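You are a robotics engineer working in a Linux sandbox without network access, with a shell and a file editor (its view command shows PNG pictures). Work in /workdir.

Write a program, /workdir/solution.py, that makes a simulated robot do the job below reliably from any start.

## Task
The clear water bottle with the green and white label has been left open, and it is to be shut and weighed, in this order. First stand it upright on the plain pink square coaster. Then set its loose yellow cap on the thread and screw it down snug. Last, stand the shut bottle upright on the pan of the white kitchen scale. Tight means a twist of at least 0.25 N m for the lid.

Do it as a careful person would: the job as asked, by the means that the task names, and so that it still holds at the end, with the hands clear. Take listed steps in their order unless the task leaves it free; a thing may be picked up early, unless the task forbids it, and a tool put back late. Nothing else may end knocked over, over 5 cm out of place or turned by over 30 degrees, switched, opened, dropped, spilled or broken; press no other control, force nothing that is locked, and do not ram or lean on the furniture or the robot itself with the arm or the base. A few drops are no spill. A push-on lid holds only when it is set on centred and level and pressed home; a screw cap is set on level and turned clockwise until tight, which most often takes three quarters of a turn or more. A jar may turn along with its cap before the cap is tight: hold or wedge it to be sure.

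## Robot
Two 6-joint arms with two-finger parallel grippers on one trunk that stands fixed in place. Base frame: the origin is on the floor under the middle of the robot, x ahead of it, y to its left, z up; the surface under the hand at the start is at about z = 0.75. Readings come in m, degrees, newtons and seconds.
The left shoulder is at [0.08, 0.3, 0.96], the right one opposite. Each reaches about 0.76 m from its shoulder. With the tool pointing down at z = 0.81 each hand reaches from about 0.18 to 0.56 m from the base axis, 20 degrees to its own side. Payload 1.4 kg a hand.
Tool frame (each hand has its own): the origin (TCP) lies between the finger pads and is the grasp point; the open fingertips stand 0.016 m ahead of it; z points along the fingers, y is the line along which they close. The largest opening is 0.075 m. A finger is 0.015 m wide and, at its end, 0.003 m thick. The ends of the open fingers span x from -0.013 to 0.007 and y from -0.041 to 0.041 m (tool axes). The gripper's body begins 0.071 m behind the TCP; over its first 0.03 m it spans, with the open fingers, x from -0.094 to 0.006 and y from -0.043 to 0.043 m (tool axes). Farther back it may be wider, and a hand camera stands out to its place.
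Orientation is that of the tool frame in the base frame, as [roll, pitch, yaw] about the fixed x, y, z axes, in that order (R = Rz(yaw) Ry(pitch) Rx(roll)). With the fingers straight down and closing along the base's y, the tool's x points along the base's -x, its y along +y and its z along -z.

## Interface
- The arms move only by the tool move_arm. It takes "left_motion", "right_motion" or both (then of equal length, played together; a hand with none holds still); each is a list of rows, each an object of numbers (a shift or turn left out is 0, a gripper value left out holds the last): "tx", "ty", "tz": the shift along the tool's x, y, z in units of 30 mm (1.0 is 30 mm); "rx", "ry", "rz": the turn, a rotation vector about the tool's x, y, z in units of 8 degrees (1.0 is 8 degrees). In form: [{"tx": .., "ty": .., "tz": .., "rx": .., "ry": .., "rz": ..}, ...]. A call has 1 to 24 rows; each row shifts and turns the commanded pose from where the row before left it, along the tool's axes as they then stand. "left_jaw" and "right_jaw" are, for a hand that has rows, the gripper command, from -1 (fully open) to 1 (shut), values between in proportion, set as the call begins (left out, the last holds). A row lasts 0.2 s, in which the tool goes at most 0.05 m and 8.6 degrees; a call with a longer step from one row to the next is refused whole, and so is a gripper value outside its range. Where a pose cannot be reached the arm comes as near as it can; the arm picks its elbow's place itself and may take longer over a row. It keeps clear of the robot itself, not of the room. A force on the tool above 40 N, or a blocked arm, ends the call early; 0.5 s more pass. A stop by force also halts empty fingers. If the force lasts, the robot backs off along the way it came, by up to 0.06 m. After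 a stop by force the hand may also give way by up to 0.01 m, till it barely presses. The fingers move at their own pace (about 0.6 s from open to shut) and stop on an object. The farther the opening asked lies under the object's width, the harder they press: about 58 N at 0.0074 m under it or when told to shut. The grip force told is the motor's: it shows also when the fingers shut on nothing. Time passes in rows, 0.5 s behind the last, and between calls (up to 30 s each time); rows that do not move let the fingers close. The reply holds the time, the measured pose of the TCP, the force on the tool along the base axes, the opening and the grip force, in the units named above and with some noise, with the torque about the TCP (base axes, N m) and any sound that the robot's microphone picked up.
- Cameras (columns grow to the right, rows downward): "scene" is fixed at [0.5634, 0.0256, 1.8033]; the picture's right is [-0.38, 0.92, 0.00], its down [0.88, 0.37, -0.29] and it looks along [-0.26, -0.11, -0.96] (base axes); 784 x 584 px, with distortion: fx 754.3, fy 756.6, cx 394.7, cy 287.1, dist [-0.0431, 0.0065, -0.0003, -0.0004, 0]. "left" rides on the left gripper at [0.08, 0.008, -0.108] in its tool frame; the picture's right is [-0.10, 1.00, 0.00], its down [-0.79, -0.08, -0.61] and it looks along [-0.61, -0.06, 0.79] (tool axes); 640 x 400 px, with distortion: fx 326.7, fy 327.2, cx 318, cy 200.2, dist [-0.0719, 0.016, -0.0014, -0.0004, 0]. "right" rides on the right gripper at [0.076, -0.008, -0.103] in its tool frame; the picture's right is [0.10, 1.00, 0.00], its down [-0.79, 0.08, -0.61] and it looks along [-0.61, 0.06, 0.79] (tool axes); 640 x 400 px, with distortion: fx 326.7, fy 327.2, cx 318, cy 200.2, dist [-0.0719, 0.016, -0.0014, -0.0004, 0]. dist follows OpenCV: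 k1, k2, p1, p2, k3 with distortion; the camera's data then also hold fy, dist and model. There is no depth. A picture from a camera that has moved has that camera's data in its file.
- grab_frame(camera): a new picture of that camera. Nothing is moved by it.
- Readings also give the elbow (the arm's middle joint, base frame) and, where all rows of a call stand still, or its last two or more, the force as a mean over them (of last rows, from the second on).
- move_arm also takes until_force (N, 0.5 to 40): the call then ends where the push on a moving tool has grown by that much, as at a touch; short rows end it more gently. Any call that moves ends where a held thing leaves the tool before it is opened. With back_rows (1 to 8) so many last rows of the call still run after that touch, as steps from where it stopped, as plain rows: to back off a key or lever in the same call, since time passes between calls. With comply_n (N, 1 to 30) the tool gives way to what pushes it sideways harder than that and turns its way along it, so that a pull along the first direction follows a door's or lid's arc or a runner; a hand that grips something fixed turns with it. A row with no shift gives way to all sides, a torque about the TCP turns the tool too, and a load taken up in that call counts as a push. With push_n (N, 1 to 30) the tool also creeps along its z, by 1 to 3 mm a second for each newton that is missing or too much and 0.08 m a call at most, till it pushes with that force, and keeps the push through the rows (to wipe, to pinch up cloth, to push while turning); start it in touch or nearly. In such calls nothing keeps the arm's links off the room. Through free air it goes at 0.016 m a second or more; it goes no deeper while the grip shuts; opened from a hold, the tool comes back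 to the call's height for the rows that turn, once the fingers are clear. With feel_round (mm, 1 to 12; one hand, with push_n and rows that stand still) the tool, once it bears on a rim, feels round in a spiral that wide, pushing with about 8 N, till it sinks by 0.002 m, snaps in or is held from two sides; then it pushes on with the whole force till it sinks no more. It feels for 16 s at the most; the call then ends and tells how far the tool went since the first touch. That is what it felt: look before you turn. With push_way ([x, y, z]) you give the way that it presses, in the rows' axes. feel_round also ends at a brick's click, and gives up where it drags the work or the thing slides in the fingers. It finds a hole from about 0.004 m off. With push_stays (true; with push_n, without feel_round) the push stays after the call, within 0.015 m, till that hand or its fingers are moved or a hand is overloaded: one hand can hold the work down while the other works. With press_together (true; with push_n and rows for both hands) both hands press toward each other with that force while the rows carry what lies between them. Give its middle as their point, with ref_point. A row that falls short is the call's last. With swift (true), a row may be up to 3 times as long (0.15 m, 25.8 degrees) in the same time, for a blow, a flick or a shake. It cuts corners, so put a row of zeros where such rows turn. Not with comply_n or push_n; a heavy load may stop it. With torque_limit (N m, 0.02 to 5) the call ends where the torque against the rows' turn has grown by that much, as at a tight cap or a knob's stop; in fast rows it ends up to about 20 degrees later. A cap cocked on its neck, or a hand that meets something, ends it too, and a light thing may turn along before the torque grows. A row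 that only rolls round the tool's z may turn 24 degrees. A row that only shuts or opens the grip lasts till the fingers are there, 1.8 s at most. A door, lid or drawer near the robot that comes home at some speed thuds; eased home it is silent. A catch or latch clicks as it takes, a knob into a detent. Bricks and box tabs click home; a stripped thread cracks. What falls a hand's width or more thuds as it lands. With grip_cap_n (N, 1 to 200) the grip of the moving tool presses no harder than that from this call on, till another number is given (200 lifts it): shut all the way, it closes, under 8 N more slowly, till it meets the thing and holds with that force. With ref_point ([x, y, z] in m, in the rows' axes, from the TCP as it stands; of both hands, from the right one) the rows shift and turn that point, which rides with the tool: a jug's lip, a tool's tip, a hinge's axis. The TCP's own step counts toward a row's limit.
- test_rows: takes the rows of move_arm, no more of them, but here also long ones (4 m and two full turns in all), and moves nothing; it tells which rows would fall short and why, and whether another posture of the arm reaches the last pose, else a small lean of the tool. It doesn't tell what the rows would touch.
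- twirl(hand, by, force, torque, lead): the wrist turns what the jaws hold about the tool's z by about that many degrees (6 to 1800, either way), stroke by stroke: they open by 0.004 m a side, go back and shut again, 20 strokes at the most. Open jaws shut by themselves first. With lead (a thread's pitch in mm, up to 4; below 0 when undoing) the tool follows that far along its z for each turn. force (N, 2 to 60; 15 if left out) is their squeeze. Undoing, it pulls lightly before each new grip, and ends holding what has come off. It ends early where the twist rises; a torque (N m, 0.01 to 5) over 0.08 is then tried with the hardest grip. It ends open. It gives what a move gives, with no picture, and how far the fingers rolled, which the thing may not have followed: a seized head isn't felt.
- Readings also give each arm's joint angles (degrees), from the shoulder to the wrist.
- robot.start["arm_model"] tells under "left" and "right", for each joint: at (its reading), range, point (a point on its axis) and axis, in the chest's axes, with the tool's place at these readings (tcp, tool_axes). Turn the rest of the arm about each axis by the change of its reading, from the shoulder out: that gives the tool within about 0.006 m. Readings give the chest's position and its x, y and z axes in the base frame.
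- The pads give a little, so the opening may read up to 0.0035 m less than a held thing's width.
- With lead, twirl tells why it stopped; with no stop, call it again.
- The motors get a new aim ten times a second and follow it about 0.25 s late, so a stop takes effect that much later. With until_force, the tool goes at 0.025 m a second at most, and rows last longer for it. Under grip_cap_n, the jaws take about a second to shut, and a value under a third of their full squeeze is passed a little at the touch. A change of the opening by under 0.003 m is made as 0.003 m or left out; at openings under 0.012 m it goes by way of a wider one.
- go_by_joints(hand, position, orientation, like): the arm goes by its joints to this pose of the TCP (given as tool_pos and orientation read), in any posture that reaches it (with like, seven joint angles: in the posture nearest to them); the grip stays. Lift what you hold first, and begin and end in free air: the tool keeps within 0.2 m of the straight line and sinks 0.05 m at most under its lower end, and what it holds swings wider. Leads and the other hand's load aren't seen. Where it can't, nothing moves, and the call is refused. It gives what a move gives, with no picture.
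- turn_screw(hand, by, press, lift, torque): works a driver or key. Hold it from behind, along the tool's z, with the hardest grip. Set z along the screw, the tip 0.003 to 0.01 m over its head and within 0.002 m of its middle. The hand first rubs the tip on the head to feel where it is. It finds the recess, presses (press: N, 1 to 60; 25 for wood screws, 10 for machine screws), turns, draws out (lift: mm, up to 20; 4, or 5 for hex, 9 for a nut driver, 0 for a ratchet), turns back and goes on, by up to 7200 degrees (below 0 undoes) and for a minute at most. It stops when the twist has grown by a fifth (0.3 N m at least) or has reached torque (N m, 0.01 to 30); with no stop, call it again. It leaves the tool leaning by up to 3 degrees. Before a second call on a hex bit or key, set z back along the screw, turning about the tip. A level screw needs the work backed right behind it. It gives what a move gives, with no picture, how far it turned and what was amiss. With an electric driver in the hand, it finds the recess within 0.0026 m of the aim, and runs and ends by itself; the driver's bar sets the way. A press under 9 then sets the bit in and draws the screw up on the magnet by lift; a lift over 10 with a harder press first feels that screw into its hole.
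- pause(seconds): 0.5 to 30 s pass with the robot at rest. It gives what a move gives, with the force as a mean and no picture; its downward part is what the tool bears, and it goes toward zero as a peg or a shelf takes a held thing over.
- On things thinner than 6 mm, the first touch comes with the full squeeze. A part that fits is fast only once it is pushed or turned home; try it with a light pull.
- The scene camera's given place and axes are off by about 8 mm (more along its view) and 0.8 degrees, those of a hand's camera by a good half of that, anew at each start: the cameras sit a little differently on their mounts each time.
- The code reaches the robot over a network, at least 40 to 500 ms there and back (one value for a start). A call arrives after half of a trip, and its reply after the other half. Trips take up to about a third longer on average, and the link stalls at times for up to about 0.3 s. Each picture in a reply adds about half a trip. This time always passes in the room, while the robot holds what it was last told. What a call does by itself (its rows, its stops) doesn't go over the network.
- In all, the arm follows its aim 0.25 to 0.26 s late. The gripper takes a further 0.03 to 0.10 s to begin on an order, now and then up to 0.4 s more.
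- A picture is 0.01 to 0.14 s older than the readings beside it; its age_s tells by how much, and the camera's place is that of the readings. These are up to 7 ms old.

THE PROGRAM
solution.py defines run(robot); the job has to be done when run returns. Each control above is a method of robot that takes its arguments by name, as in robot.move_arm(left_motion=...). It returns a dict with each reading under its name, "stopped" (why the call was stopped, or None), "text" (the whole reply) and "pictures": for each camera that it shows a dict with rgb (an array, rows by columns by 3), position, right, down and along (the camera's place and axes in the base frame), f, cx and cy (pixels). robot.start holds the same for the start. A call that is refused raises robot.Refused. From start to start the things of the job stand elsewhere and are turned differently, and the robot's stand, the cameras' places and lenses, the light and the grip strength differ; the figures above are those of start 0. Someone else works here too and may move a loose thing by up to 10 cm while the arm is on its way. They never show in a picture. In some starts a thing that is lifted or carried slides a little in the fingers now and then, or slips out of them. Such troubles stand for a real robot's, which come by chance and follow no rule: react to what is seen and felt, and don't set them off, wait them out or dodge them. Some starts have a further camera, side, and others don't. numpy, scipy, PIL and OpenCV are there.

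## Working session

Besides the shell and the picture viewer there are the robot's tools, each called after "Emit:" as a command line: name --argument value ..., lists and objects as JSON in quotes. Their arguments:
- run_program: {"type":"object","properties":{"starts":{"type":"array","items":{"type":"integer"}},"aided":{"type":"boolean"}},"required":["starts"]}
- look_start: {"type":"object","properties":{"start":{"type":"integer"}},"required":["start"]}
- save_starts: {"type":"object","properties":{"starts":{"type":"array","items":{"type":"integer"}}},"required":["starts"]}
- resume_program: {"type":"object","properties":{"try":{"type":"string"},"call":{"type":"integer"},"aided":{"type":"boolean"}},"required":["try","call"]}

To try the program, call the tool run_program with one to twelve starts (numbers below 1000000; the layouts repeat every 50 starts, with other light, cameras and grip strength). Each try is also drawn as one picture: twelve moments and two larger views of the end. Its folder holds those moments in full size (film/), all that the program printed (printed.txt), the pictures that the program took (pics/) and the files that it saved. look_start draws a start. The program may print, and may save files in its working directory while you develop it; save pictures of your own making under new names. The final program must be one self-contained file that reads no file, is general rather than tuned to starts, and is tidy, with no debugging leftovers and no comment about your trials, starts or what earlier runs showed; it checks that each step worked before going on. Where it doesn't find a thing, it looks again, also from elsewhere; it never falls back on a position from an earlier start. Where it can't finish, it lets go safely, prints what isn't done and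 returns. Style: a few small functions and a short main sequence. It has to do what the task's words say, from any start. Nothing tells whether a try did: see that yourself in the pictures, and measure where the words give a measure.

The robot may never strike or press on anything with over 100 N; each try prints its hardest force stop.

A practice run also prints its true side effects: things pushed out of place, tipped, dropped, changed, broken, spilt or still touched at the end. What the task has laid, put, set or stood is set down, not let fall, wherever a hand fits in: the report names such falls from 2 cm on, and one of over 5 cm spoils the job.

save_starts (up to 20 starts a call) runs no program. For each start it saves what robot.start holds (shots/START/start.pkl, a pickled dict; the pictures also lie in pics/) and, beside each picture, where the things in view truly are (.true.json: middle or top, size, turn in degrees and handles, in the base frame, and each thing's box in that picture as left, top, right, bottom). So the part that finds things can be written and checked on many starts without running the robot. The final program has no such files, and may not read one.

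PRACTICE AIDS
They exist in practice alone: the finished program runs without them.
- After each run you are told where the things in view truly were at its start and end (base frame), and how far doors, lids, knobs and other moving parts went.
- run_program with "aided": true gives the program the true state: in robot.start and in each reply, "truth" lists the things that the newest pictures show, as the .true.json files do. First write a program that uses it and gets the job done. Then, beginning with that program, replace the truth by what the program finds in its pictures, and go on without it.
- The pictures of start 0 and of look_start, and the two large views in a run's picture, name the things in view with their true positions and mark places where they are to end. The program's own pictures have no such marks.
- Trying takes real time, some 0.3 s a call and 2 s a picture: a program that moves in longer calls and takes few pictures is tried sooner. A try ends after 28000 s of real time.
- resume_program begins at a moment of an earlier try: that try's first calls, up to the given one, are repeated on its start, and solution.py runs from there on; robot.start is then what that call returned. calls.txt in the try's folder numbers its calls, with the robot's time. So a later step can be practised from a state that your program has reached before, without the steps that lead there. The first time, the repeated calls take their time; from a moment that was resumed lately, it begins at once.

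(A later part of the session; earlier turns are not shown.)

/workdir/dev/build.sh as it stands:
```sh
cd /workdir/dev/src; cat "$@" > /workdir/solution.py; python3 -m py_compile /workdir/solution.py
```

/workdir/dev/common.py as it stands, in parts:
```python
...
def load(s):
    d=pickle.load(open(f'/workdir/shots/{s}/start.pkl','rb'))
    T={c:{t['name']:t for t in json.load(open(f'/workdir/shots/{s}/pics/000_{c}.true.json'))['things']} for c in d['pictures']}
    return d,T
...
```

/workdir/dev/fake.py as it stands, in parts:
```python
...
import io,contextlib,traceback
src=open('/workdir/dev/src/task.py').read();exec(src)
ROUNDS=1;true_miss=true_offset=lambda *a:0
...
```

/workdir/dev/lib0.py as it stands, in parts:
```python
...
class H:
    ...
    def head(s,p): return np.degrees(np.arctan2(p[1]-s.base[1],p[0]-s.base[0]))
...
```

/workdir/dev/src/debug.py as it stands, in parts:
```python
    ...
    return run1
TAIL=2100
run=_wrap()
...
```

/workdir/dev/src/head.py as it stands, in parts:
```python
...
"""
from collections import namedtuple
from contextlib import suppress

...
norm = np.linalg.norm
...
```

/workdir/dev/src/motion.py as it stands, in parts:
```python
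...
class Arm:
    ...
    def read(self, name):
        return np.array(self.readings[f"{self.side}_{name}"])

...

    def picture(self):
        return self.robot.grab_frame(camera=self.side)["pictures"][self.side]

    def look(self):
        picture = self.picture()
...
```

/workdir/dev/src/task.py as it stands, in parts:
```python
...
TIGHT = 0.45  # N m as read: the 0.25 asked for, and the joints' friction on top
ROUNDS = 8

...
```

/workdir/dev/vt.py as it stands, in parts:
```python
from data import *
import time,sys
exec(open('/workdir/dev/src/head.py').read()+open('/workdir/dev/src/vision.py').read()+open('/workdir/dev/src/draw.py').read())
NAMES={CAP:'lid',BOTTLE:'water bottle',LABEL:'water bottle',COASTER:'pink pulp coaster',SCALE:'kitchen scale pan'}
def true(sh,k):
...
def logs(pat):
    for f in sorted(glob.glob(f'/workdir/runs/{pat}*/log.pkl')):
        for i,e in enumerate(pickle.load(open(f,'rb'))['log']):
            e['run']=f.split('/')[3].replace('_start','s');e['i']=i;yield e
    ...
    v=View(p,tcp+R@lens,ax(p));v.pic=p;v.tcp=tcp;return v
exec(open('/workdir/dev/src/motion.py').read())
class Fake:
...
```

Emit:
run_program --starts '[166,107,119]' --aided true

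```text
start 166: the program ran to its end; ended at 177 s after 92 calls; force stops 0; side effects: none; picture: runs/039_start166/film.png
truly, at the start (base frame, m): water bottle middle [0.48, -0.028, 0.856], turned -74.0 degrees; pink pulp coaster middle [0.382, 0.178, 0.751], turned -161.0 degrees; kitchen scale pan top [0.463, -0.2, 0.768], turned -90.0 degrees; kitchen scale tare button middle [0.359, -0.255, 0.769], slid to -0.0 (shut 0.0, open 0.002); lid middle [0.445, 0.27, 0.756], turned -90.0 degrees; kitchen scale middle [0.445, -0.2, 0.759], turned -90.0 degrees; pink cards in an open sleeve middle [0.42, -0.45, 0.751], turned -90.0 degrees; right bench drawer middle [0.528, -0.264, 0.63], slid to 0.0 (shut 0.0, open 0.36); middle bench drawer middle [0.528, 0.351, 0.63], slid to 0.0 (shut 0.0, open 0.36); sponge middle [0.65, 0.215, 0.766]; rough cream art board middle [0.655, 0.36, 0.751], turned -88.0 degrees; blue wave gift box lid middle [0.64, -0.49, 0.779], turned -88.0 degrees; blue wave gift box middle [0.64, -0.49, 0.77], turned -88.0 degrees; blank art board middle [0.66, 0.51, 0.751], turned -92.0 degrees
truly, at the end (base frame, m): water bottle middle [0.394, 0.182, 0.858], turned -51.0 degrees; pink pulp coaster middle [0.382, 0.178, 0.751], turned -161.0 degrees; kitchen scale pan top [0.463, -0.2, 0.768], turned -90.0 degrees; pink cards in an open sleeve middle [0.42, -0.45, 0.751], turned -90.0 degrees; kitchen scale tare button middle [0.359, -0.255, 0.769], slid to -0.0 (shut 0.0, open 0.002); lid middle [0.445, 0.27, 0.756], turned -90.0 degrees; kitchen scale middle [0.445, -0.2, 0.759], turned -90.0 degrees
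truly, parts that move: kitchen scale tare button slides from 0 (shut) to 2 (open) mm: -0 at the start, -0 to -0 on the way, -0 at the end; right bench drawer slides from 0 (shut) to 360 (open) mm: 0 at the start, 0 to 0 on the way, 0 at the end; middle bench drawer slides from 0 (shut) to 360 (open) mm: 0 at the start, 0 to 0 on the way, 0 at the end
err[336.9 420.9  30.2] tilt None
 55 ri work bottle 0.22 d[ 41.8  67.5 -12.3] lean[-2.7  6.9] err[ 147.8 -114.5  -13.8] tilt 0
 56 le work cap 0.29 d[158.4  32.9 -39.9] lean[6.9 5. ] err[ 213.4 -237.1  -39.5] tilt 0
 57 le work scale 0.29 d[120.6 433.7  39.9] lean[ 3.  -6.8] err[157.6 633.7  39.9] tilt None
 58 le work bottle 0.23 d[ 85.8 229.5   2.4] lean[6.8 1.4] err[191.8  47.5   0.9] tilt 0
                                                                                                                                                                                                                                                                                                                                                                                                                                                                                                                                                                                                                                                                                                                                                                                                                                                                                                                                                                                                                                                                                                                                                                                                                                                                                                                                                                                                                                                                                                                                                                                                                                                                                                                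                                                                                                                                                                                                                                                                                                                                                                                                                                                                    .

start 107: the program ran to its end; ended at 243 s after 134 calls; force stops 0; side effects: none; picture: runs/039_start107/film.png
truly, at the start (base frame, m): water bottle middle [0.71, -0.134, 0.856], turned -20.0 degrees; pink pulp coaster middle [0.421, 0.075, 0.751], turned 168.0 degrees; kitchen scale pan top [0.498, -0.235, 0.768], turned -90.0 degrees; kitchen scale tare button middle [0.394, -0.29, 0.769], slid to -0.0 (shut 0.0, open 0.002); kitchen scale middle [0.48, -0.235, 0.759], turned -90.0 degrees; lid middle [0.48, 0.235, 0.756], turned -90.0 degrees; pink cards in an open sleeve middle [0.42, -0.55, 0.751], turned -90.0 degrees; rough cream art board middle [0.655, 0.26, 0.751], turned -88.0 degrees; blank art board middle [0.66, 0.41, 0.751], turned -92.0 degrees; sponge middle [0.65, 0.115, 0.766]; blue wave gift box lid middle [0.64, -0.59, 0.779], turned -88.0 degrees; blank art board middle [0.66, 0.56, 0.751], turned -87.0 degrees; blue wave gift box middle [0.64, -0.59, 0.77], turned -88.0 degrees; dish of rice paste middle [0.83, 0.29, 0.761], turned -90.0 degrees
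truly, at the end (base frame, m): water bottle middle [0.417, 0.073, 0.858], turned 12.0 degrees; pink pulp coaster middle [0.421, 0.075, 0.751], turned 168.0 degrees; kitchen scale pan top [0.498, -0.235, 0.768], turned -90.0 degrees; pink cards in an open sleeve middle [0.42, -0.55, 0.751], turned -90.0 degrees; kitchen scale tare button middle [0.394, -0.29, 0.769], slid to -0.0 (shut 0.0, open 0.002); lid middle [0.48, 0.235, 0.756], turned -90.0 degrees; kitchen scale middle [0.48, -0.235, 0.759], turned -90.0 degrees
truly, parts that move: kitchen scale tare button slides from 0 (shut) to 2 (open) mm: -0 at the start, -0 to -0 on the way, -0 at the end; sealer arm turns from -28 (shut) to 0 (open) degrees: -28 at the start, -28 to -28 on the way, -28 at the end
 -5.1] err[176.5 551.9 -29.7] tilt None
 73 ri work bottle 0.38 d[-79.1  71.1 -23.1] lean[5.7 5. ] err[  3.9  -1.9 -24.6] tilt 0
 74 le work cap 0.62 d[ -7.2 235.6  11.9] lean[ 6.9 -6.8] err[12.8  0.6 12.3] tilt 0
 75 le work scale 0.27 d[112.8 449.2  39.7] lean[ 6.2 -1.3] err[114.8 684.2  39.7] tilt None
 76 le work bottle 0.42 d[-62.   64.6 -10.4] lean[ 4.7 -6.1] err[ 21.   -8.4 -11.9] tilt 0
                                                                                                                                                                                                                                                                                                                                                                                                                                                                                                                                                                                                                                                                                                                                                                                                                                                                                                                                                                                                                                                                                                                                                                                                                                                                      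                                                                                                                                                                                                                                                                                                                                                                                                                                                                                                                                                                                                                                                                                                                                                                                                                                                                                                              .

start 119: the program ran to its end; ended at 155 s after 92 calls; force stops 0; side effects: none; picture: runs/039_start119/film.png
truly, at the start (base frame, m): water bottle middle [0.451, -0.022, 0.856], turned -49.0 degrees; pink pulp coaster middle [0.365, 0.203, 0.751], turned -157.0 degrees; kitchen scale pan top [0.498, -0.221, 0.768], turned -90.0 degrees; kitchen scale tare button middle [0.394, -0.276, 0.769], slid to -0.0 (shut 0.0, open 0.002); lid middle [0.48, 0.249, 0.756], turned -90.0 degrees; kitchen scale middle [0.48, -0.221, 0.759], turned -90.0 degrees; pink cards in an open sleeve middle [0.42, -0.55, 0.751], turned -90.0 degrees; middle bench drawer middle [0.528, 0.251, 0.63], slid to 0.0 (shut 0.0, open 0.36); right bench drawer middle [0.528, -0.364, 0.63], slid to 0.0 (shut 0.0, open 0.36); rough cream art board middle [0.655, 0.26, 0.751], turned -88.0 degrees; blank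 art board middle [0.66, 0.41, 0.751], turned -92.0 degrees; sponge middle [0.65, 0.115, 0.766]; blue wave gift box lid middle [0.64, -0.59, 0.779], turned -88.0 degrees; blank art board middle [0.66, 0.56, 0.751], turned -87.0 degrees; blue wave gift box middle [0.64, -0.59, 0.77], turned -88.0 degrees
truly, at the end (base frame, m): water bottle middle [0.371, 0.207, 0.858], turned -18.0 degrees; pink pulp coaster middle [0.365, 0.203, 0.751], turned -157.0 degrees; kitchen scale pan top [0.498, -0.221, 0.768], turned -90.0 degrees; pink cards in an open sleeve middle [0.42, -0.55, 0.751], turned -90.0 degrees; kitchen scale tare button middle [0.394, -0.276, 0.769], slid to -0.0 (shut 0.0, open 0.002); lid middle [0.48, 0.249, 0.756], turned -90.0 degrees; kitchen scale middle [0.48, -0.221, 0.759], turned -90.0 degrees
truly, parts that move: kitchen scale tare button slides from 0 (shut) to 2 (open) mm: -0 at the start, -0 to -0 on the way, -0 at the end; middle bench drawer slides from 0 (shut) to 360 (open) mm: 0 at the start, 0 to 0 on the way, 0 at the end; right bench drawer slides from 0 (shut) to 360 (open) mm: 0 at the start, 0 to 0 on the way, 0 at the end
r[185.3 547.2 -31.7] tilt None
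 53 ri work bottle 0.21 d[76.4 48.2 -9.8] lean[6.9 6.9] err[ 205.4 -158.8  -11.3] tilt 0
 54 le work cap 0.62 d[ 22.5 238.5 -34.7] lean[ 6.6 -1.4] err[ 42.5 -10.5 -34.3] tilt 0
 55 le work scale 0.31 d[106.7 475.7  29.1] lean[ 4.4 -2.3] err[108.7 696.7  29.1] tilt None
 56 le work bottle 0.18 d[ 249.8 -287.1   14.5] lean[-3.1 -6.8] err[ 378.8 -494.1   13. ] tilt 0
                                                                                                                                                                                                                                                                                                                                                                                                                                                                                                                                                                                                                                                                                                                                                                                                                                                                                                                                                                                                                                                                                                                                                                                                                                                                                                                                                                                                                                                                                                                                                                                                                                                                                                                                                                                                                                                                                                                                                                                                                                                                                                                 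                                                                   .
```

```bash
cd /workdir/dev; bash build.sh head.py vision.py motion.py task.py; python3 - <<'EOF'
from vt import *
for run in ('039_start166','039_start107','039_start119'):
    L=[e for e in logs(run) if e['fn']=='work'];print(run)
    for name,tn in(('cap','lid'),('scale','kitchen scale pan'),('bottle','water bottle')):
        out=[]
        for e in L:
            if e['thing']==name:
                t=e['T'][tn];c=np.array(t.get('centre') or t['top']);err=norm((e['pose'][:3]-c)[:2])
                out.append(f"{e['cam'][0]}{e['score']*100:.0f}{'*' if err<.07 else ' '}")
        print(f'  {name:7s}',' '.join(out))
EOF
grep -h "Trouble" ../runs/039_*/printed.txt | cut -c1-160
```

```text
039_start166
  cap     r19  l35  r25  l67* r31  l68* r21  l38  r15  l29 
  scale   r31  l68* r73* l47* r32  l41* r34  l67* r39  l29 
  bottle  r34* l26  r30* l27* r32* l31* r33* l19  r22  l23 
039_start107
  cap     r53* l42  r40  l68* r67* l72* r67* l38  r39  l62*
  scale   r34  l67* r72* l57* r35  l37  r40  l67* r29  l27 
  bottle  r31* l41* r37* l22  r32* l40* r35* l38* r38* l42*
039_start119
  cap     r68* l33  r70* l69* r68* l72* r69* l18  r19* l62*
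  scale   r34  l67* r73* l69* r39  l45* r39  l66* r30  l31 
  bottle  r41* l17  r28  l27* r24  l28* r37* l21  r21  l18 
```

```bash
cd /workdir; grep -nE "truth|pickle|open\(|print\(" solution.py; awk 'length>120' solution.py | wc -l; wc -l solution.py; md5sum solution.py; (cd dev; python3 fake.py 0.015)
```

```text
911:            print(f"Trouble: {trouble}")
915:    print("Not done:", ", ".join(steps[job.steps_done:]))
0
915 solution.py
5dd7357fe72082522986334649d2cf06  solution.py
jitter 0.015
```

Emit:
run_program --starts '[40,41,42,43,44,45,46,47,48,49]' --aided false

```text
start 40: the program ran to its end; ended at 759 s after 481 calls; force stops 0; side effects: none; picture: runs/040_start40/film.png
truly, at the start (base frame, m): water bottle middle [0.736, -0.127, 0.856], turned -134.0 degrees; pink pulp coaster middle [0.511, 0.013, 0.751], turned -96.0 degrees; kitchen scale pan top [0.55, -0.2, 0.768], turned -90.0 degrees; kitchen scale tare button middle [0.446, -0.255, 0.769], slid to -0.0 (shut 0.0, open 0.002); lid middle [0.532, 0.27, 0.756], turned -90.0 degrees; pink cards in an open sleeve middle [0.42, -0.45, 0.751], turned -90.0 degrees; kitchen scale middle [0.532, -0.2, 0.759], turned -90.0 degrees; right bench drawer middle [0.528, -0.264, 0.63], slid to 0.0 (shut 0.0, open 0.36); middle bench drawer middle [0.528, 0.351, 0.63], slid to 0.0 (shut 0.0, open 0.36); sponge middle [0.65, 0.215, 0.766]; rough cream art board middle [0.655, 0.36, 0.751], turned -88.0 degrees; blue wave gift box lid middle [0.64, -0.49, 0.779], turned -88.0 degrees; blue wave gift box middle [0.64, -0.49, 0.77], turned -88.0 degrees; blank art board middle [0.66, 0.51, 0.751], turned -92.0 degrees; rinsing bowl middle [0.83, 0.23, 0.784], turned -90.0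 degrees
truly, at the end (base frame, m): water bottle middle [0.548, -0.201, 0.874], turned -136.0 degrees; pink pulp coaster middle [0.511, 0.013, 0.751], turned -96.0 degrees; kitchen scale pan top [0.55, -0.2, 0.768], turned -90.0 degrees; pink cards in an open sleeve middle [0.42, -0.45, 0.751], turned -90.0 degrees; kitchen scale tare button middle [0.446, -0.255, 0.769], slid to -0.0 (shut 0.0, open 0.002); lid middle [0.548, -0.201, 0.978], turned -28.0 degrees
truly, parts that move: kitchen scale tare button slides from 0 (shut) to 2 (open) mm: -0 at the start, -0 to -0 on the way, -0 at the end; right bench drawer slides from 0 (shut) to 360 (open) mm: 0 at the start, 0 to 0 on the way, 0 at the end; middle bench drawer slides from 0 (shut) to 360 (open) mm: 0 at the start, 0 to 0 on the way, 0 at the end; sealer arm turns from -28 (shut) to 0 (open) degrees: -28 at the start, -28 to -28 on the way, -28 at the end; sealer timer dial turns from -60 (shut) to 60 (open) degrees: -60 at the start, -60 to -60 on the way, -60 at the end
Trouble: the right arm was stopped: stopped in row 9 (right hand): the held thing left the tool; the commanded pose is now the measured one
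Trouble: the right arm was stopped: stopped in row 5 (right hand): the held thing left the tool; the commanded pose is now the measured one
Trouble: the neck is not where it was expected
Trouble: the neck is not where it was expected
Trouble: the neck is not where it was expected
Trouble: the neck is not where it was expected

start 41: the program ran to its end; ended at 378 s after 203 calls; force stops 0; side effects: none; picture: runs/040_start41/film.png
truly, at the start (base frame, m): water bottle middle [0.615, -0.029, 0.856], turned 12.0 degrees; pink pulp coaster middle [0.42, 0.142, 0.751], turned -108.0 degrees; kitchen scale pan top [0.463, -0.2, 0.768], turned -90.0 degrees; kitchen scale tare button middle [0.359, -0.255, 0.769], slid to -0.0 (shut 0.0, open 0.002); lid middle [0.445, 0.27, 0.756], turned -90.0 degrees; kitchen scale middle [0.445, -0.2, 0.759], turned -90.0 degrees; pink cards in an open sleeve middle [0.42, -0.45, 0.751], turned -90.0 degrees; sponge middle [0.65, 0.215, 0.766]; rough cream art board middle [0.655, 0.36, 0.751], turned -88.0 degrees; blue wave gift box lid middle [0.64, -0.49, 0.779], turned -88.0 degrees; blue wave gift box middle [0.64, -0.49, 0.77], turned -88.0 degrees; blank art board middle [0.66, 0.51, 0.751], turned -92.0 degrees
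truly, at the end (base frame, m): water bottle middle [0.46, -0.2, 0.874], turned 24.0 degrees; pink pulp coaster middle [0.42, 0.142, 0.751], turned -109.0 degrees; kitchen scale pan top [0.463, -0.2, 0.768], turned -90.0 degrees; pink cards in an open sleeve middle [0.42, -0.45, 0.751], turned -90.0 degrees; lid middle [0.46, -0.2, 0.978], turned -1.0 degrees; kitchen scale tare button middle [0.359, -0.255, 0.769], slid to -0.0 (shut 0.0, open 0.002); kitchen scale middle [0.445, -0.2, 0.759], turned -90.0 degrees
truly, parts that move: kitchen scale tare button slides from 0 (shut) to 2 (open) mm: -0 at the start, -0 to -0 on the way, -0 at the end; middle bench drawer slides from 0 (shut) to 360 (open) mm: 0 at the start, 0 to 0 on the way, 0 at the end

start 42: the program ran to its end; ended at 326 s after 210 calls; force stops 0; side effects: none; picture: runs/040_start42/film.png
truly, at the start (base frame, m): water bottle middle [0.725, -0.018, 0.856], turned -59.0 degrees; pink pulp coaster middle [0.478, 0.119, 0.751], turned 106.0 degrees; kitchen scale pan top [0.548, -0.186, 0.768], turned -90.0 degrees; kitchen scale tare button middle [0.444, -0.241, 0.769], slid to -0.0 (shut 0.0, open 0.002); lid middle [0.53, 0.284, 0.756], turned -90.0 degrees; kitchen scale middle [0.53, -0.186, 0.759], turned -90.0 degrees; pink cards in an open sleeve middle [0.47, -0.55, 0.751], turned -90.0 degrees; middle bench drawer middle [0.578, 0.251, 0.63], slid to 0.0 (shut 0.0, open 0.36); right bench drawer middle [0.578, -0.364, 0.63], slid to 0.0 (shut 0.0, open 0.36); rough cream art board middle [0.705, 0.26, 0.751], turned -88.0 degrees; blank art board middle [0.71, 0.41, 0.751], turned -92.0 degrees; sponge middle [0.7, 0.115, 0.766]; blue wave gift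 box lid middle [0.69, -0.59, 0.779], turned -88.0 degrees; blank art board middle [0.71, 0.56, 0.751], turned -87.0 degrees; blue wave gift box middle [0.69, -0.59, 0.77], turned -88.0 degrees
truly, at the end (base frame, m): water bottle middle [0.542, -0.179, 0.874], turned -61.0 degrees; pink pulp coaster middle [0.478, 0.119, 0.751], turned 107.0 degrees; kitchen scale pan top [0.548, -0.186, 0.768], turned -90.0 degrees; pink cards in an open sleeve middle [0.47, -0.55, 0.751], turned -90.0 degrees; kitchen scale tare button middle [0.444, -0.241, 0.769], slid to -0.0 (shut 0.0, open 0.002); lid middle [0.542, -0.179, 0.978], turned -33.0 degrees
truly, parts that move: kitchen scale tare button slides from 0 (shut) to 2 (open) mm: -0 at the start, -0 to -0 on the way, -0 at the end; middle bench drawer slides from 0 (shut) to 360 (open) mm: 0 at the start, 0 to 0 on the way, 0 at the end; right bench drawer slides from 0 (shut) to 360 (open) mm: 0 at the start, 0 to 0 on the way, 0 at the end; water mister trigger turns from 0 (shut) to 20 (open) degrees: -0 at the start, -0 to -0 on the way, -0 at the end

start 43: the program ran to its end; ended at 358 s after 203 calls; force stops 0; side effects: none; picture: runs/040_start43/film.png
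truly, at the start (base frame, m): water bottle middle [0.574, -0.006, 0.856], turned 167.0 degrees; pink pulp coaster middle [0.455, 0.113, 0.751], turned -159.0 degrees; kitchen scale pan top [0.548, -0.144, 0.768], turned -90.0 degrees; kitchen scale tare button middle [0.444, -0.199, 0.769], slid to -0.0 (shut 0.0, open 0.002); lid middle [0.53, 0.326, 0.756], turned -90.0 degrees; kitchen scale middle [0.53, -0.144, 0.759], turned -90.0 degrees; pink cards in an open sleeve middle [0.47, -0.5, 0.751], turned -90.0 degrees; middle bench drawer middle [0.578, 0.301, 0.63], slid to 0.0 (shut 0.0, open 0.36); right bench drawer middle [0.578, -0.314, 0.63], slid to 0.0 (shut 0.0, open 0.36); rough cream art board middle [0.705, 0.31, 0.751], turned -88.0 degrees; sponge middle [0.7, 0.165, 0.766]; blank art board middle [0.71, 0.46, 0.751], turned -92.0 degrees; blue wave gift box lid middle [0.69, -0.54, 0.779], turned -88.0 degrees; blue wave gift box middle [0.69, -0.54, 0.77], turned -88.0 degrees
truly, at the end (base frame, m): water bottle middle [0.547, -0.143, 0.874], turned 154.0 degrees; pink pulp coaster middle [0.455, 0.113, 0.751], turned -159.0 degrees; kitchen scale pan top [0.548, -0.144, 0.768], turned -90.0 degrees; pink cards in an open sleeve middle [0.47, -0.5, 0.751], turned -90.0 degrees
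truly, parts that move: kitchen scale tare button slides from 0 (shut) to 2 (open) mm: -0 at the start, -0 to -0 on the way, -0 at the end; middle bench drawer slides from 0 (shut) to 360 (open) mm: 0 at the start, 0 to 0 on the way, 0 at the end; right bench drawer slides from 0 (shut) to 360 (open) mm: 0 at the start, 0 to 0 on the way, 0 at the end

start 44: the program ran to its end; ended at 409 s after 274 calls; force stops 0; side effects: none; picture: runs/040_start44/film.png
truly, at the start (base frame, m): water bottle middle [0.521, 0.026, 0.856], turned -117.0 degrees; pink pulp coaster middle [0.438, 0.244, 0.751], turned -176.0 degrees; kitchen scale pan top [0.359, -0.2, 0.768], turned -90.0 degrees; lid middle [0.341, 0.27, 0.756], turned -90.0 degrees; kitchen scale middle [0.341, -0.2, 0.759], turned -90.0 degrees; kitchen scale tare button middle [0.255, -0.255, 0.769], slid to -0.0 (shut 0.0, open 0.002); pink cards in an open sleeve middle [0.37, -0.45, 0.751], turned -90.0 degrees; sponge middle [0.6, 0.215, 0.766]; rough cream art board middle [0.605, 0.36, 0.751], turned -88.0 degrees; right bench drawer middle [0.478, -0.264, 0.63], slid to 0.0 (shut 0.0, open 0.36); middle bench drawer middle [0.478, 0.351, 0.63], slid to 0.0 (shut 0.0, open 0.36); blue wave gift box lid middle [0.59, -0.49, 0.779], turned -88.0 degrees; blue wave gift box middle [0.59, -0.49, 0.77], turned -88.0 degrees; blank art board middle [0.61, 0.51, 0.751], turned -92.0 degrees; rinsing bowl middle [0.78, 0.23, 0.784], turned -90.0 degrees; dish of rice paste middle [0.78, 0.39, 0.761], turned -90.0 degrees
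truly, at the end (base frame, m): water bottle middle [0.355, -0.215, 0.874], turned -127.0 degrees; pink pulp coaster middle [0.438, 0.244, 0.751], turned -176.0 degrees; kitchen scale pan top [0.359, -0.2, 0.768], turned -90.0 degrees; pink cards in an open sleeve middle [0.37, -0.45, 0.751], turned -90.0 degrees; lid middle [0.355, -0.215, 0.978], turned -50.0 degrees; kitchen scale tare button middle [0.255, -0.255, 0.769], slid to -0.0 (shut 0.0, open 0.002); blue wave gift box lid middle [0.59, -0.49, 0.779], turned -88.0 degrees; kitchen scale middle [0.341, -0.2, 0.759], turned -90.0 degrees; blue wave gift box middle [0.59, -0.49, 0.77], turned -88.0 degrees
truly, parts that move: kitchen scale tare button slides from 0 (shut) to 2 (open) mm: -0 at the start, -0 to -0 on the way, -0 at the end; right bench drawer slides from 0 (shut) to 360 (open) mm: 0 at the start, 0 to 0 on the way, 0 at the end; middle bench drawer slides from 0 (shut) to 360 (open) mm: 0 at the start, 0 to 0 on the way, 0 at the end

start 45: the program ran to its end; ended at 393 s after 270 calls; force stops 0; side effects: none; picture: runs/040_start45/film.png
truly, at the start (base frame, m): water bottle middle [0.589, -0.043, 0.856], turned -70.0 degrees; pink pulp coaster middle [0.391, 0.148, 0.751], turned 71.0 degrees; kitchen scale pan top [0.448, -0.226, 0.768], turned -90.0 degrees; kitchen scale tare button middle [0.344, -0.281, 0.769], slid to -0.0 (shut 0.0, open 0.002); lid middle [0.43, 0.244, 0.756], turned -90.0 degrees; kitchen scale middle [0.43, -0.226, 0.759], turned -90.0 degrees; rough cream art board middle [0.605, 0.26, 0.751], turned -88.0 degrees; middle bench drawer middle [0.478, 0.251, 0.63], slid to 0.0 (shut 0.0, open 0.36); blank art board middle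 [0.61, 0.41, 0.751], turned -92.0 degrees; right bench drawer middle [0.478, -0.364, 0.63], slid to 0.0 (shut 0.0, open 0.36); pink cards in an open sleeve middle [0.37, -0.55, 0.751], turned -90.0 degrees; sponge middle [0.6, 0.115, 0.766]; blank art board middle [0.61, 0.56, 0.751], turned -87.0 degrees; blue wave gift box lid middle [0.59, -0.59, 0.779], turned -88.0 degrees; blue wave gift box middle [0.59, -0.59, 0.77], turned -88.0 degrees; dish of rice paste middle [0.78, 0.29, 0.761], turned -90.0 degrees
truly, at the end (base frame, m): water bottle middle [0.45, -0.221, 0.874], turned -65.0 degrees; pink pulp coaster middle [0.391, 0.148, 0.751], turned 71.0 degrees; kitchen scale pan top [0.448, -0.226, 0.768], turned -90.0 degrees; pink cards in an open sleeve middle [0.37, -0.55, 0.751], turned -90.0 degrees; lid middle [0.45, -0.221, 0.978], turned -12.0 degrees; kitchen scale tare button middle [0.344, -0.281, 0.769], slid to -0.0 (shut 0.0, open 0.002); blue wave gift box lid middle [0.59, -0.59, 0.779], turned -88.0 degrees; kitchen scale middle [0.43, -0.226, 0.759], turned -90.0 degrees; blue wave gift box middle [0.59, -0.59, 0.77], turned -88.0 degrees
truly, parts that move: kitchen scale tare button slides from 0 (shut) to 2 (open) mm: -0 at the start, -0 to -0 on the way, -0 at the end; middle bench drawer slides from 0 (shut) to 360 (open) mm: 0 at the start, 0 to 0 on the way, 0 at the end; right bench drawer slides from 0 (shut) to 360 (open) mm: 0 at the start, 0 to 0 on the way, 0 at the end

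start 46: the program ran to its end; ended at 362 s after 207 calls; force stops 0; side effects: none; picture: runs/040_start46/film.png
truly, at the start (base frame, m): water bottle middle [0.614, -0.115, 0.856], turned 44.0 degrees; pink pulp coaster middle [0.297, 0.112, 0.751], turned 173.0 degrees; kitchen scale pan top [0.448, -0.264, 0.768], turned -90.0 degrees; kitchen scale tare button middle [0.344, -0.319, 0.769], slid to -0.0 (shut 0.0, open 0.002); kitchen scale middle [0.43, -0.264, 0.759], turned -90.0 degrees; lid middle [0.43, 0.206, 0.756], turned -90.0 degrees; rough cream art board middle [0.605, 0.26, 0.751], turned -88.0 degrees; middle bench drawer middle [0.478, 0.251, 0.63], slid to 0.0 (shut 0.0, open 0.36); blank art board middle [0.61, 0.41, 0.751], turned -92.0 degrees; right bench drawer middle [0.478, -0.364, 0.63], slid to 0.0 (shut 0.0, open 0.36); pink cards in an open sleeve middle [0.37, -0.55, 0.751], turned -90.0 degrees; sponge middle [0.6, 0.115, 0.766]; blank art board middle [0.61, 0.56, 0.751], turned -87.0 degrees; blue wave gift box lid middle [0.59, -0.59, 0.779], turned -88.0 degrees; blue wave gift box middle [0.59, -0.59, 0.77], turned -88.0 degrees; dish of rice paste middle [0.78, 0.29, 0.761], turned -90.0 degrees
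truly, at the end (base frame, m): water bottle middle [0.449, -0.261, 0.874], turned 59.0 degrees; pink pulp coaster middle [0.297, 0.112, 0.751], turned 173.0 degrees; kitchen scale pan top [0.448, -0.264, 0.768], turned -90.0 degrees; pink cards in an open sleeve middle [0.37, -0.55, 0.751], turned -90.0 degrees; lid middle [0.449, -0.261, 0.978], turned 0.0 degrees; kitchen scale tare button middle [0.344, -0.319, 0.769], slid to -0.0 (shut 0.0, open 0.002); kitchen scale middle [0.43, -0.264, 0.759], turned -90.0 degrees; blue wave gift box lid middle [0.59, -0.59, 0.779], turned -88.0 degrees; blue wave gift box middle [0.59, -0.59, 0.77], turned -88.0 degrees
truly, parts that move: kitchen scale tare button slides from 0 (shut) to 2 (open) mm: -0 at the start, -0 to -0 on the way, -0 at the end; middle bench drawer slides from 0 (shut) to 360 (open) mm: 0 at the start, 0 to 0 on the way, 0 at the end; right bench drawer slides from 0 (shut) to 360 (open) mm: 0 at the start, 0 to 0 on the way, 0 at the end; sealer arm turns from -28 (shut) to 0 (open) degrees: -28 at the start, -28 to -28 on the way, -28 at the end

start 47: the program ran to its end; ended at 416 s after 292 calls; force stops 0; side effects: none; picture: runs/040_start47/film.png
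truly, at the start (base frame, m): water bottle middle [0.574, -0.157, 0.856], turned 125.0 degrees; pink pulp coaster middle [0.621, 0.05, 0.751], turned -119.0 degrees; kitchen scale pan top [0.548, -0.311, 0.768], turned -90.0 degrees; kitchen scale tare button middle [0.444, -0.366, 0.769], slid to -0.0 (shut 0.0, open 0.002); kitchen scale middle [0.53, -0.311, 0.759], turned -90.0 degrees; lid middle [0.53, 0.159, 0.756], turned -90.0 degrees; pink cards in an open sleeve middle [0.47, -0.5, 0.751], turned -90.0 degrees; middle bench drawer middle [0.578, 0.301, 0.63], slid to 0.0 (shut 0.0, open 0.36); right bench drawer middle [0.578, -0.314, 0.63], slid to 0.0 (shut 0.0, open 0.36); rough cream art board middle [0.705, 0.31, 0.751], turned -88.0 degrees; sponge middle [0.7, 0.165, 0.766]; blank art board middle [0.71, 0.46, 0.751], turned -92.0 degrees; blue wave gift box lid middle [0.69, -0.54, 0.779], turned -88.0 degrees; blue wave gift box middle [0.69, -0.54, 0.77], turned -88.0 degrees
truly, at the end (base frame, m): water bottle middle [0.543, -0.31, 0.874], turned 109.0 degrees; pink pulp coaster middle [0.621, 0.05, 0.751], turned -119.0 degrees; kitchen scale pan top [0.548, -0.311, 0.768], turned -90.0 degrees; pink cards in an open sleeve middle [0.47, -0.5, 0.751], turned -90.0 degrees; lid middle [0.543, -0.31, 0.978], turned -31.0 degrees; kitchen scale tare button middle [0.444, -0.366, 0.769], slid to -0.0 (shut 0.0, open 0.002); kitchen scale middle [0.53, -0.311, 0.759], turned -90.0 degrees
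truly, parts that move: kitchen scale tare button slides from 0 (shut) to 2 (open) mm: -0 at the start, -0 to -0 on the way, -0 at the end; middle bench drawer slides from 0 (shut) to 360 (open) mm: 0 at the start, 0 to 0 on the way, 0 at the end; right bench drawer slides from 0 (shut) to 360 (open) mm: 0 at the start, 0 to 0 on the way, 0 at the end; sealer arm turns from -28 (shut) to 0 (open) degrees: -28 at the start, -28 to -28 on the way, -28 at the end
Trouble: the right arm was stopped: stopped in row 5 (right hand): the held thing left the tool; the commanded pose is now the measured one

start 48: the program ran to its end; ended at 327 s after 210 calls; force stops 0; side effects: none; picture: runs/040_start48/film.png
truly, at the start (base frame, m): water bottle middle [0.579, 0.057, 0.856], turned 54.0 degrees; pink pulp coaster middle [0.585, 0.172, 0.751], turned 89.0 degrees; kitchen scale pan top [0.548, -0.149, 0.768], turned -90.0 degrees; kitchen scale tare button middle [0.444, -0.204, 0.769], slid to -0.0 (shut 0.0, open 0.002); lid middle [0.53, 0.321, 0.756], turned -90.0 degrees; kitchen scale middle [0.53, -0.149, 0.759], turned -90.0 degrees; pink cards in an open sleeve middle [0.47, -0.5, 0.751], turned -90.0 degrees; right bench drawer middle [0.578, -0.314, 0.63], slid to 0.0 (shut 0.0, open 0.36); middle bench drawer middle [0.578, 0.301, 0.63], slid to 0.0 (shut 0.0, open 0.36); rough cream art board middle [0.705, 0.31, 0.751], turned -88.0 degrees; sponge middle [0.7, 0.165, 0.766]; blank art board middle [0.71, 0.46, 0.751], turned -92.0 degrees; blue wave gift box lid middle [0.69, -0.54, 0.779], turned -88.0 degrees; blue wave gift box middle [0.69, -0.54, 0.77], turned -88.0 degrees
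truly, at the end (base frame, m): water bottle middle [0.542, -0.149, 0.874], turned 36.0 degrees; pink pulp coaster middle [0.585, 0.172, 0.751], turned 89.0 degrees; kitchen scale pan top [0.548, -0.149, 0.768], turned -90.0 degrees; pink cards in an open sleeve middle [0.47, -0.5, 0.751], turned -90.0 degrees; kitchen scale tare button middle [0.444, -0.204, 0.769], slid to -0.0 (shut 0.0, open 0.002); lid middle [0.542, -0.149, 0.978], turned -35.0 degrees
truly, parts that move: kitchen scale tare button slides from 0 (shut) to 2 (open) mm: -0 at the start, -0 to -0 on the way, -0 at the end; right bench drawer slides from 0 (shut) to 360 (open) mm: 0 at the start, 0 to 0 on the way, 0 at the end; middle bench drawer slides from 0 (shut) to 360 (open) mm: 0 at the start, 0 to 0 on the way, 0 at the end

start 49: the program ran to its end; ended at 304 s after 213 calls; force stops 0; side effects: none; picture: runs/040_start49/film.png
truly, at the start (base frame, m): water bottle middle [0.401, 0.042, 0.856], turned 117.0 degrees; pink pulp coaster middle [0.334, 0.235, 0.751], turned 137.0 degrees; kitchen scale pan top [0.448, -0.133, 0.768], turned -90.0 degrees; lid middle [0.43, 0.337, 0.756], turned -90.0 degrees; kitchen scale tare button middle [0.344, -0.188, 0.769], slid to -0.0 (shut 0.0, open 0.002); kitchen scale middle [0.43, -0.133, 0.759], turned -90.0 degrees; pink cards in an open sleeve middle [0.37, -0.5, 0.751], turned -90.0 degrees; rough cream art board middle [0.605, 0.31, 0.751], turned -88.0 degrees; right bench drawer middle [0.478, -0.314, 0.63], slid to 0.0 (shut 0.0, open 0.36); middle bench drawer middle [0.478, 0.301, 0.63], slid to 0.0 (shut 0.0, open 0.36); sponge middle [0.6, 0.165, 0.766]; blank art board middle [0.61,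 0.46, 0.751], turned -92.0 degrees; blue wave gift box lid middle [0.59, -0.54, 0.779], turned -88.0 degrees; blue wave gift box middle [0.59, -0.54, 0.77], turned -88.0 degrees; blank art board middle [0.61, 0.61, 0.751], turned -87.0 degrees; dish of rice paste middle [0.78, 0.34, 0.761], turned -90.0 degrees
truly, at the end (base frame, m): water bottle middle [0.441, -0.134, 0.874], turned 116.0 degrees; pink pulp coaster middle [0.334, 0.235, 0.751], turned 137.0 degrees; kitchen scale pan top [0.448, -0.133, 0.768], turned -90.0 degrees; pink cards in an open sleeve middle [0.37, -0.5, 0.751], turned -90.0 degrees; blue wave gift box lid middle [0.59, -0.54, 0.779], turned -88.0 degrees; lid middle [0.441, -0.134, 0.978], turned 6.0 degrees; kitchen scale tare button middle [0.344, -0.188, 0.769], slid to -0.0 (shut 0.0, open 0.002); blue wave gift box middle [0.59, -0.54, 0.77], turned -88.0 degrees
truly, parts that move: kitchen scale tare button slides from 0 (shut) to 2 (open) mm: -0 at the start, -0 to -0 on the way, -0 at the end; right bench drawer slides from 0 (shut) to 360 (open) mm: 0 at the start, 0 to 0 on the way, 0 at the end; middle bench drawer slides from 0 (shut) to 360 (open) mm: 0 at the start, 0 to 0 on the way, 0 at the end
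```

View /workdir/runs/040_start43/film.png

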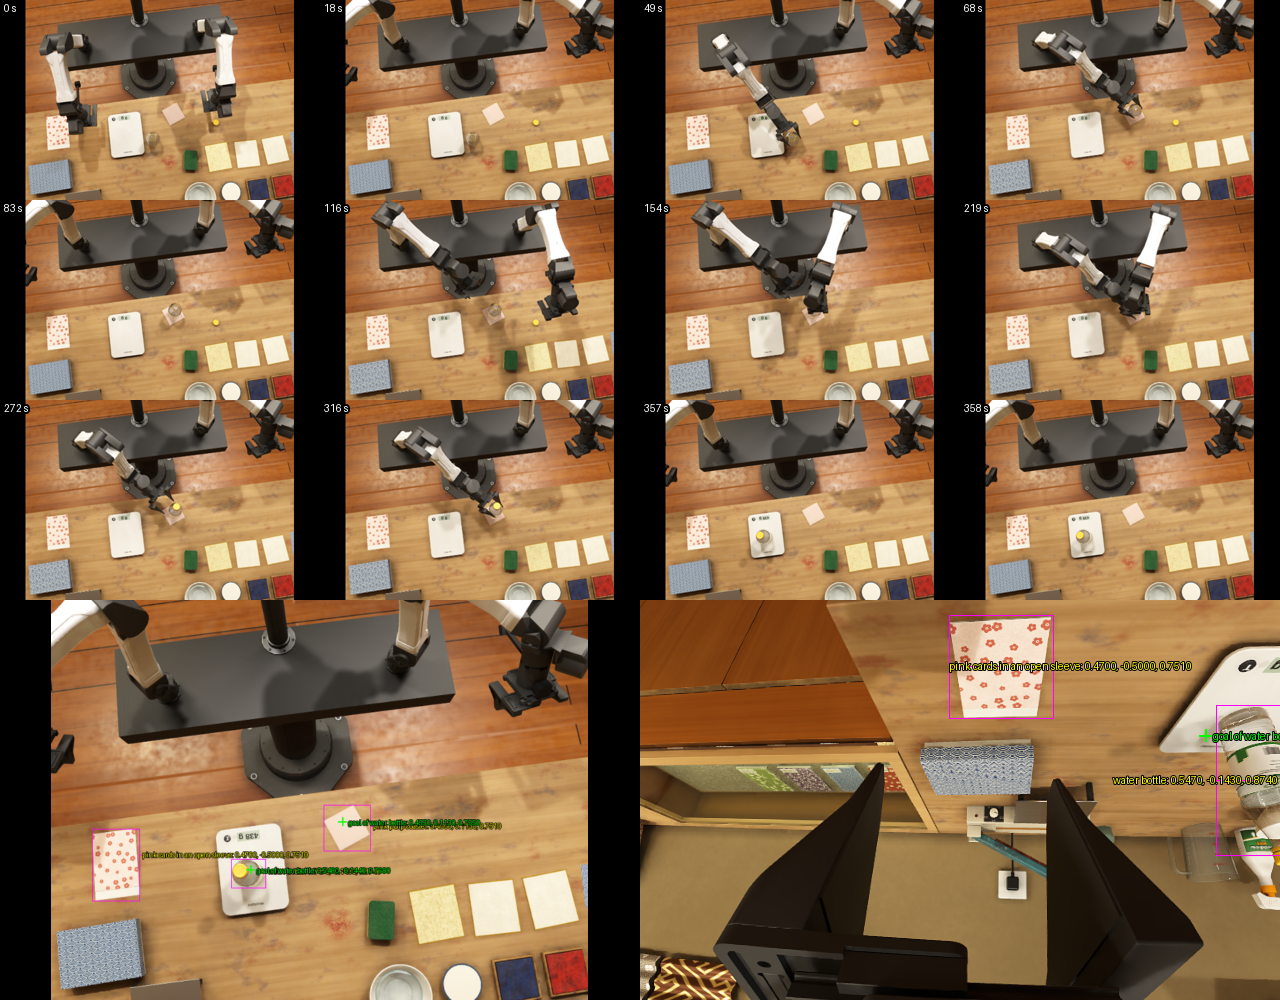

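```bash
cd /workdir/runs/040_start40; ls pics/*.png | sed 's/pics.//;s/.png//;s/_scene/s/;s/_left/L/;s/_right/R/;s/_side/d/' | tr '\n' ' '; echo; ls ../040_start43/film; ls ../040_start43/pics | tail -8
```

```text
000L 000R 000s 000d 001L 002R 013s 014s 016R 020R 025R 027R 030R 032R 035R 037R 038s 053s 054s 056R 060R 065R 067R 070R 072R 075R 090s 091s 093R 097R 102R 104R 106R 109R 111R 113R 114s 116R 117s 119R 120s 122R 123s 124R 134s 135s 138L 143s 145R 148R 153R 156L 160L 162L 164L 168L 172L 173L 174R 189s 190s 193L 197s 199R 202R 206R 210L 213L 215L 217L 221L 225L 226L 227R 242s 243s 246L 250s 252R 255R 259R 263L 266L 268L 270L 273L 278L 292s 293s 296L 300s 302R 305R 309R 312L 316L 318L 320L 323L 327L 328L 329R 343s 344s 347L 351s 353R 356R 360R 363L 366L 368L 371L 374L 378L 379L 380R 382L 383R 385L 386R 389L 390R 393R 395R 397R 399L 401L 403L 413L 415L 417L 426L 428L 438L 447L 449L 451L 453L 463L 465L 467L 469L 484s 485s 487R 490R 494R 496R 498R 500R 502R 504R 505s 507R 508s 510R 511s 512R 521s 522s 
00_0s.png
01_18s.png
02_49s.png
03_68s.png
04_83s.png
05_116s.png
06_154s.png
07_219s.png
08_272s.png
09_316s.png
10_357s.png
11_358s.png
224_scene.json
224_scene.png
225_right.json
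225_right.png
235_scene.json
235_scene.png
236_scene.json
236_scene.png
```

```bash
cd /workdir/runs/040_start40/pics; python3 - <<'EOF'
from PIL import Image,ImageDraw
fs=['172_left','173_left','174_right','226_left','278_left','328_left','378_left','379_left','382_left']
W=Image.new('RGB',(480*3,360*3))
for i,f in enumerate(fs):
    im=Image.open(f+'.png').convert('RGB')
    im=im.crop((160,40,480,280)).resize((480,360),Image.LANCZOS).rotate(180);ImageDraw.Draw(im).text((4,4),f,fill=(0,255,0));W.paste(im,(480*(i%3),360*(i//3)))
W.save('/tmp/m.png')
EOF
```

```text
(no output)
```

View /tmp/m.png

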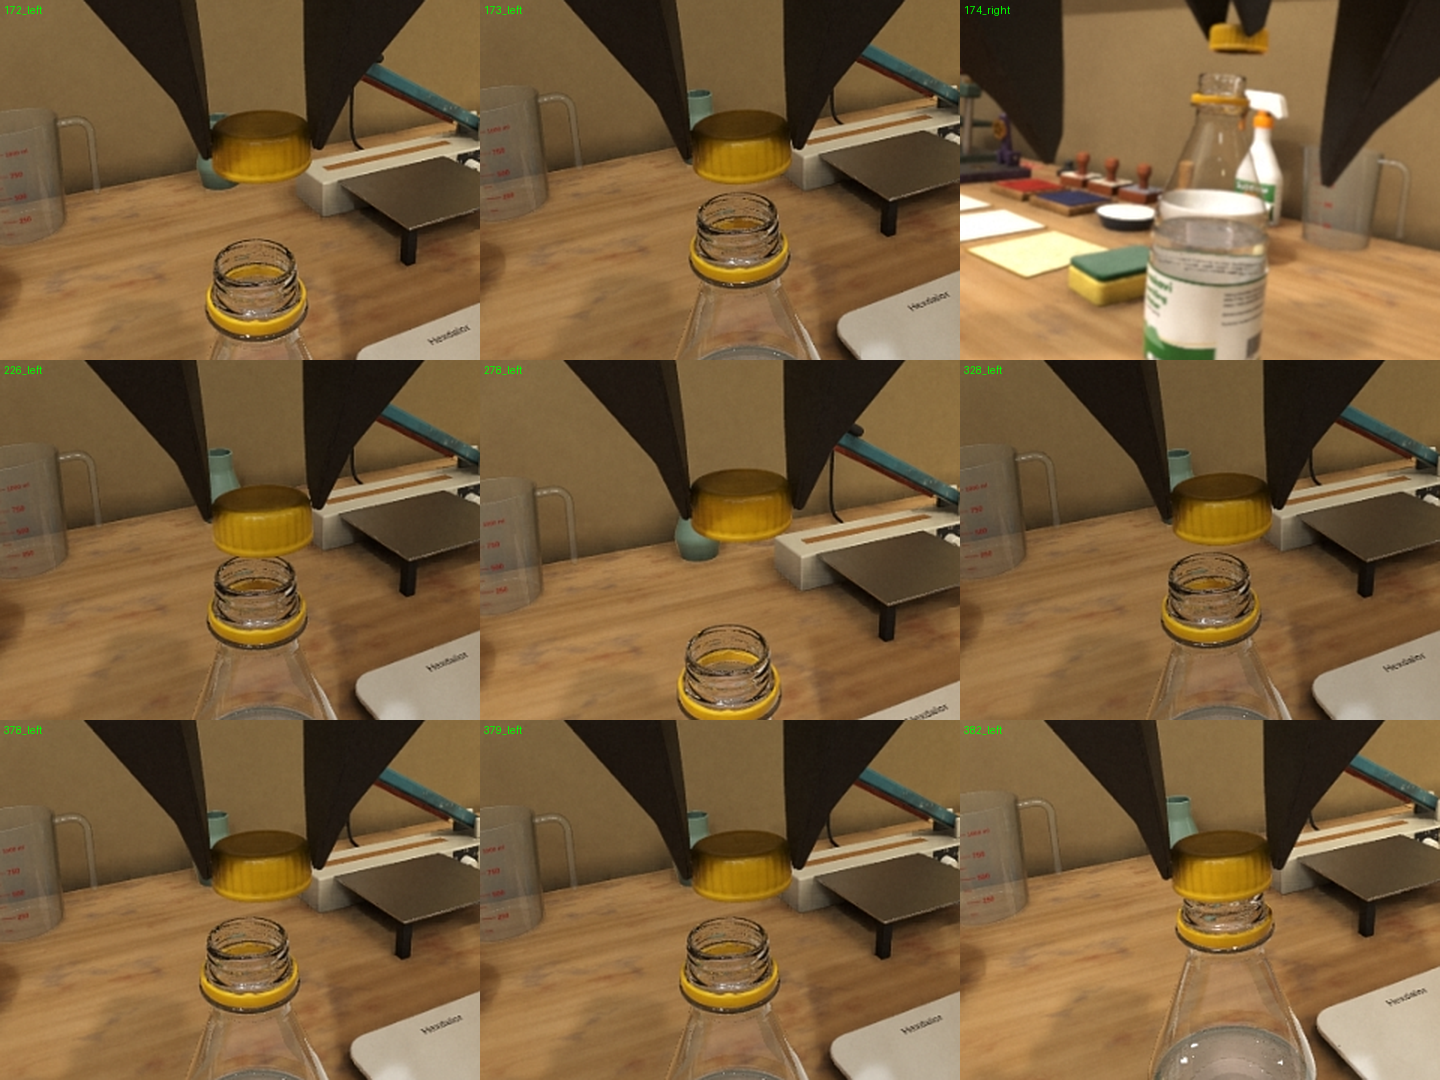

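```bash
cd /workdir/runs/040_start40; for f in 168 172 173 221 225 226 273 278 323 327 328 374 378 379 382 385; do python3 -c "
import json;d=json.load(open('pics/${f}_left.json'));print('$f',d['position'],d['along'],d['age_s'])"; done; grep -n grab calls.txt | awk -F: '{print $1}' | tr '\n' ' ' | cut -c1-700; echo; sed -n '138,152p' calls.txt | tr '\n' ';'
```

```text
168 [0.3959, 0.285, 0.8314] [0.9524, -0.1133, -0.2828] 0.091
172 [0.3805, 0.0486, 1.0463] [0.8929, -0.3549, -0.2773] 0.118
173 [0.3801, 0.0484, 1.0457] [0.8923, -0.3551, -0.2788] 0.109
221 [0.3984, 0.2878, 0.8298] [0.9536, -0.1104, -0.2801] 0.088
225 [0.3811, 0.0474, 1.0479] [0.8932, -0.3545, -0.2766] 0.103
226 [0.3802, 0.0478, 1.0463] [0.8914, -0.3535, -0.2835] 0.101
273 [0.4009, 0.2899, 0.8283] [0.9541, -0.1065, -0.2799] 0.096
278 [0.3807, 0.0467, 1.0458] [0.8916, -0.3528, -0.2836] 0.116
323 [0.4, 0.2924, 0.8309] [0.9557, -0.0998, -0.277] 0.109
327 [0.3794, 0.0464, 1.0465] [0.893, -0.3552, -0.2763] 0.116
328 [0.3786, 0.0468, 1.0453] [0.8914, -0.3542, -0.2825] 0.087
374 [0.3988, 0.2924, 0.8309] [0.9535, -0.0963, -0.2855] 0.101
378 [0.3807, 0.0478, 1.0465] [0.8914, -0.3567, -0.2796] 0.118
379 [0.3807, 0.0478, 1.0465] [0.8914, -0.3567, -0.2797] 0.109
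382 [0.375, 0.0564, 1.0331] [0.888, -0.3568, -0.2902] 0.114
385 [0.3761, 0.0547, 1.0403] [0.8905, -0.3547, -0.2848] 0.088
1 2 11 12 14 17 21 23 25 27 29 31 32 44 45 47 50 54 56 58 60 62 74 75 77 80 84 86 88 90 92 94 95 97 98 100 101 103 104 105 114 115 118 122 124 127 131 134 137 139 141 144 148 149 150 163 164 167 171 173 176 180 183 186 188 190 193 197 198 199 212 213 216 220 222 225 229 232 235 237 239 242 246 259 260 263 267 269 272 276 279 282 284 286 289 293 294 295 308 309 312 316 318 321 325 328 331 333 335 338 342 343 344 346 347 349 350 352 353 356 358 360 362 364 366 375 377 379 388 390 399 408 410 412 414 423 425 427 429 443 444 446 449 453 455 457 459 461 463 464 466 467 469 470 471 480 481 

138 204.9 s move_arm;139 205.1 s grab_frame;140 206.9 s move_arm;141 207.0 s grab_frame;142 211.2 s move_arm;143 212.7 s move_arm;144 212.8 s grab_frame;145 216.4 s move_arm;146 219.8 s move_arm;147 221.3 s move_arm;148 221.4 s grab_frame;149 222.0 s grab_frame;150 222.3 s grab_frame;151 224.7 s move_arm;152 228.0 s move_arm;
```

```bash
cd /workdir/dev; cp ../solution.py old/solution_run040.py; python3 - <<'EOF'
def sub(path, pairs):
    s = open(path).read()
    for a, b in pairs:
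        assert s.count(a) == 1, (path, a, s.count(a))
        s = s.replace(a, b)
    open(path, "w").write(s)
sub("src/head.py", [("from collections import namedtuple\n", "import time\nfrom collections import namedtuple\n")])
sub("src/motion.py", [('''    def picture(self):
''','''    def picture(self):
        """A picture is older than the readings beside it, so the hand first rests for longer than that."""
        time.sleep(0.25)
''')])
sub("src/task.py", [("ROUNDS = 8", "ROUNDS = 10")])
EOF
sed -i 's/^TAIL=2100/TAIL=0/' src/debug.py; bash build.sh head.py vision.py motion.py task.py; md5sum ../solution.py
```

```text
30b5a2ac50b318c837be212eba2356bf  ../solution.py
```

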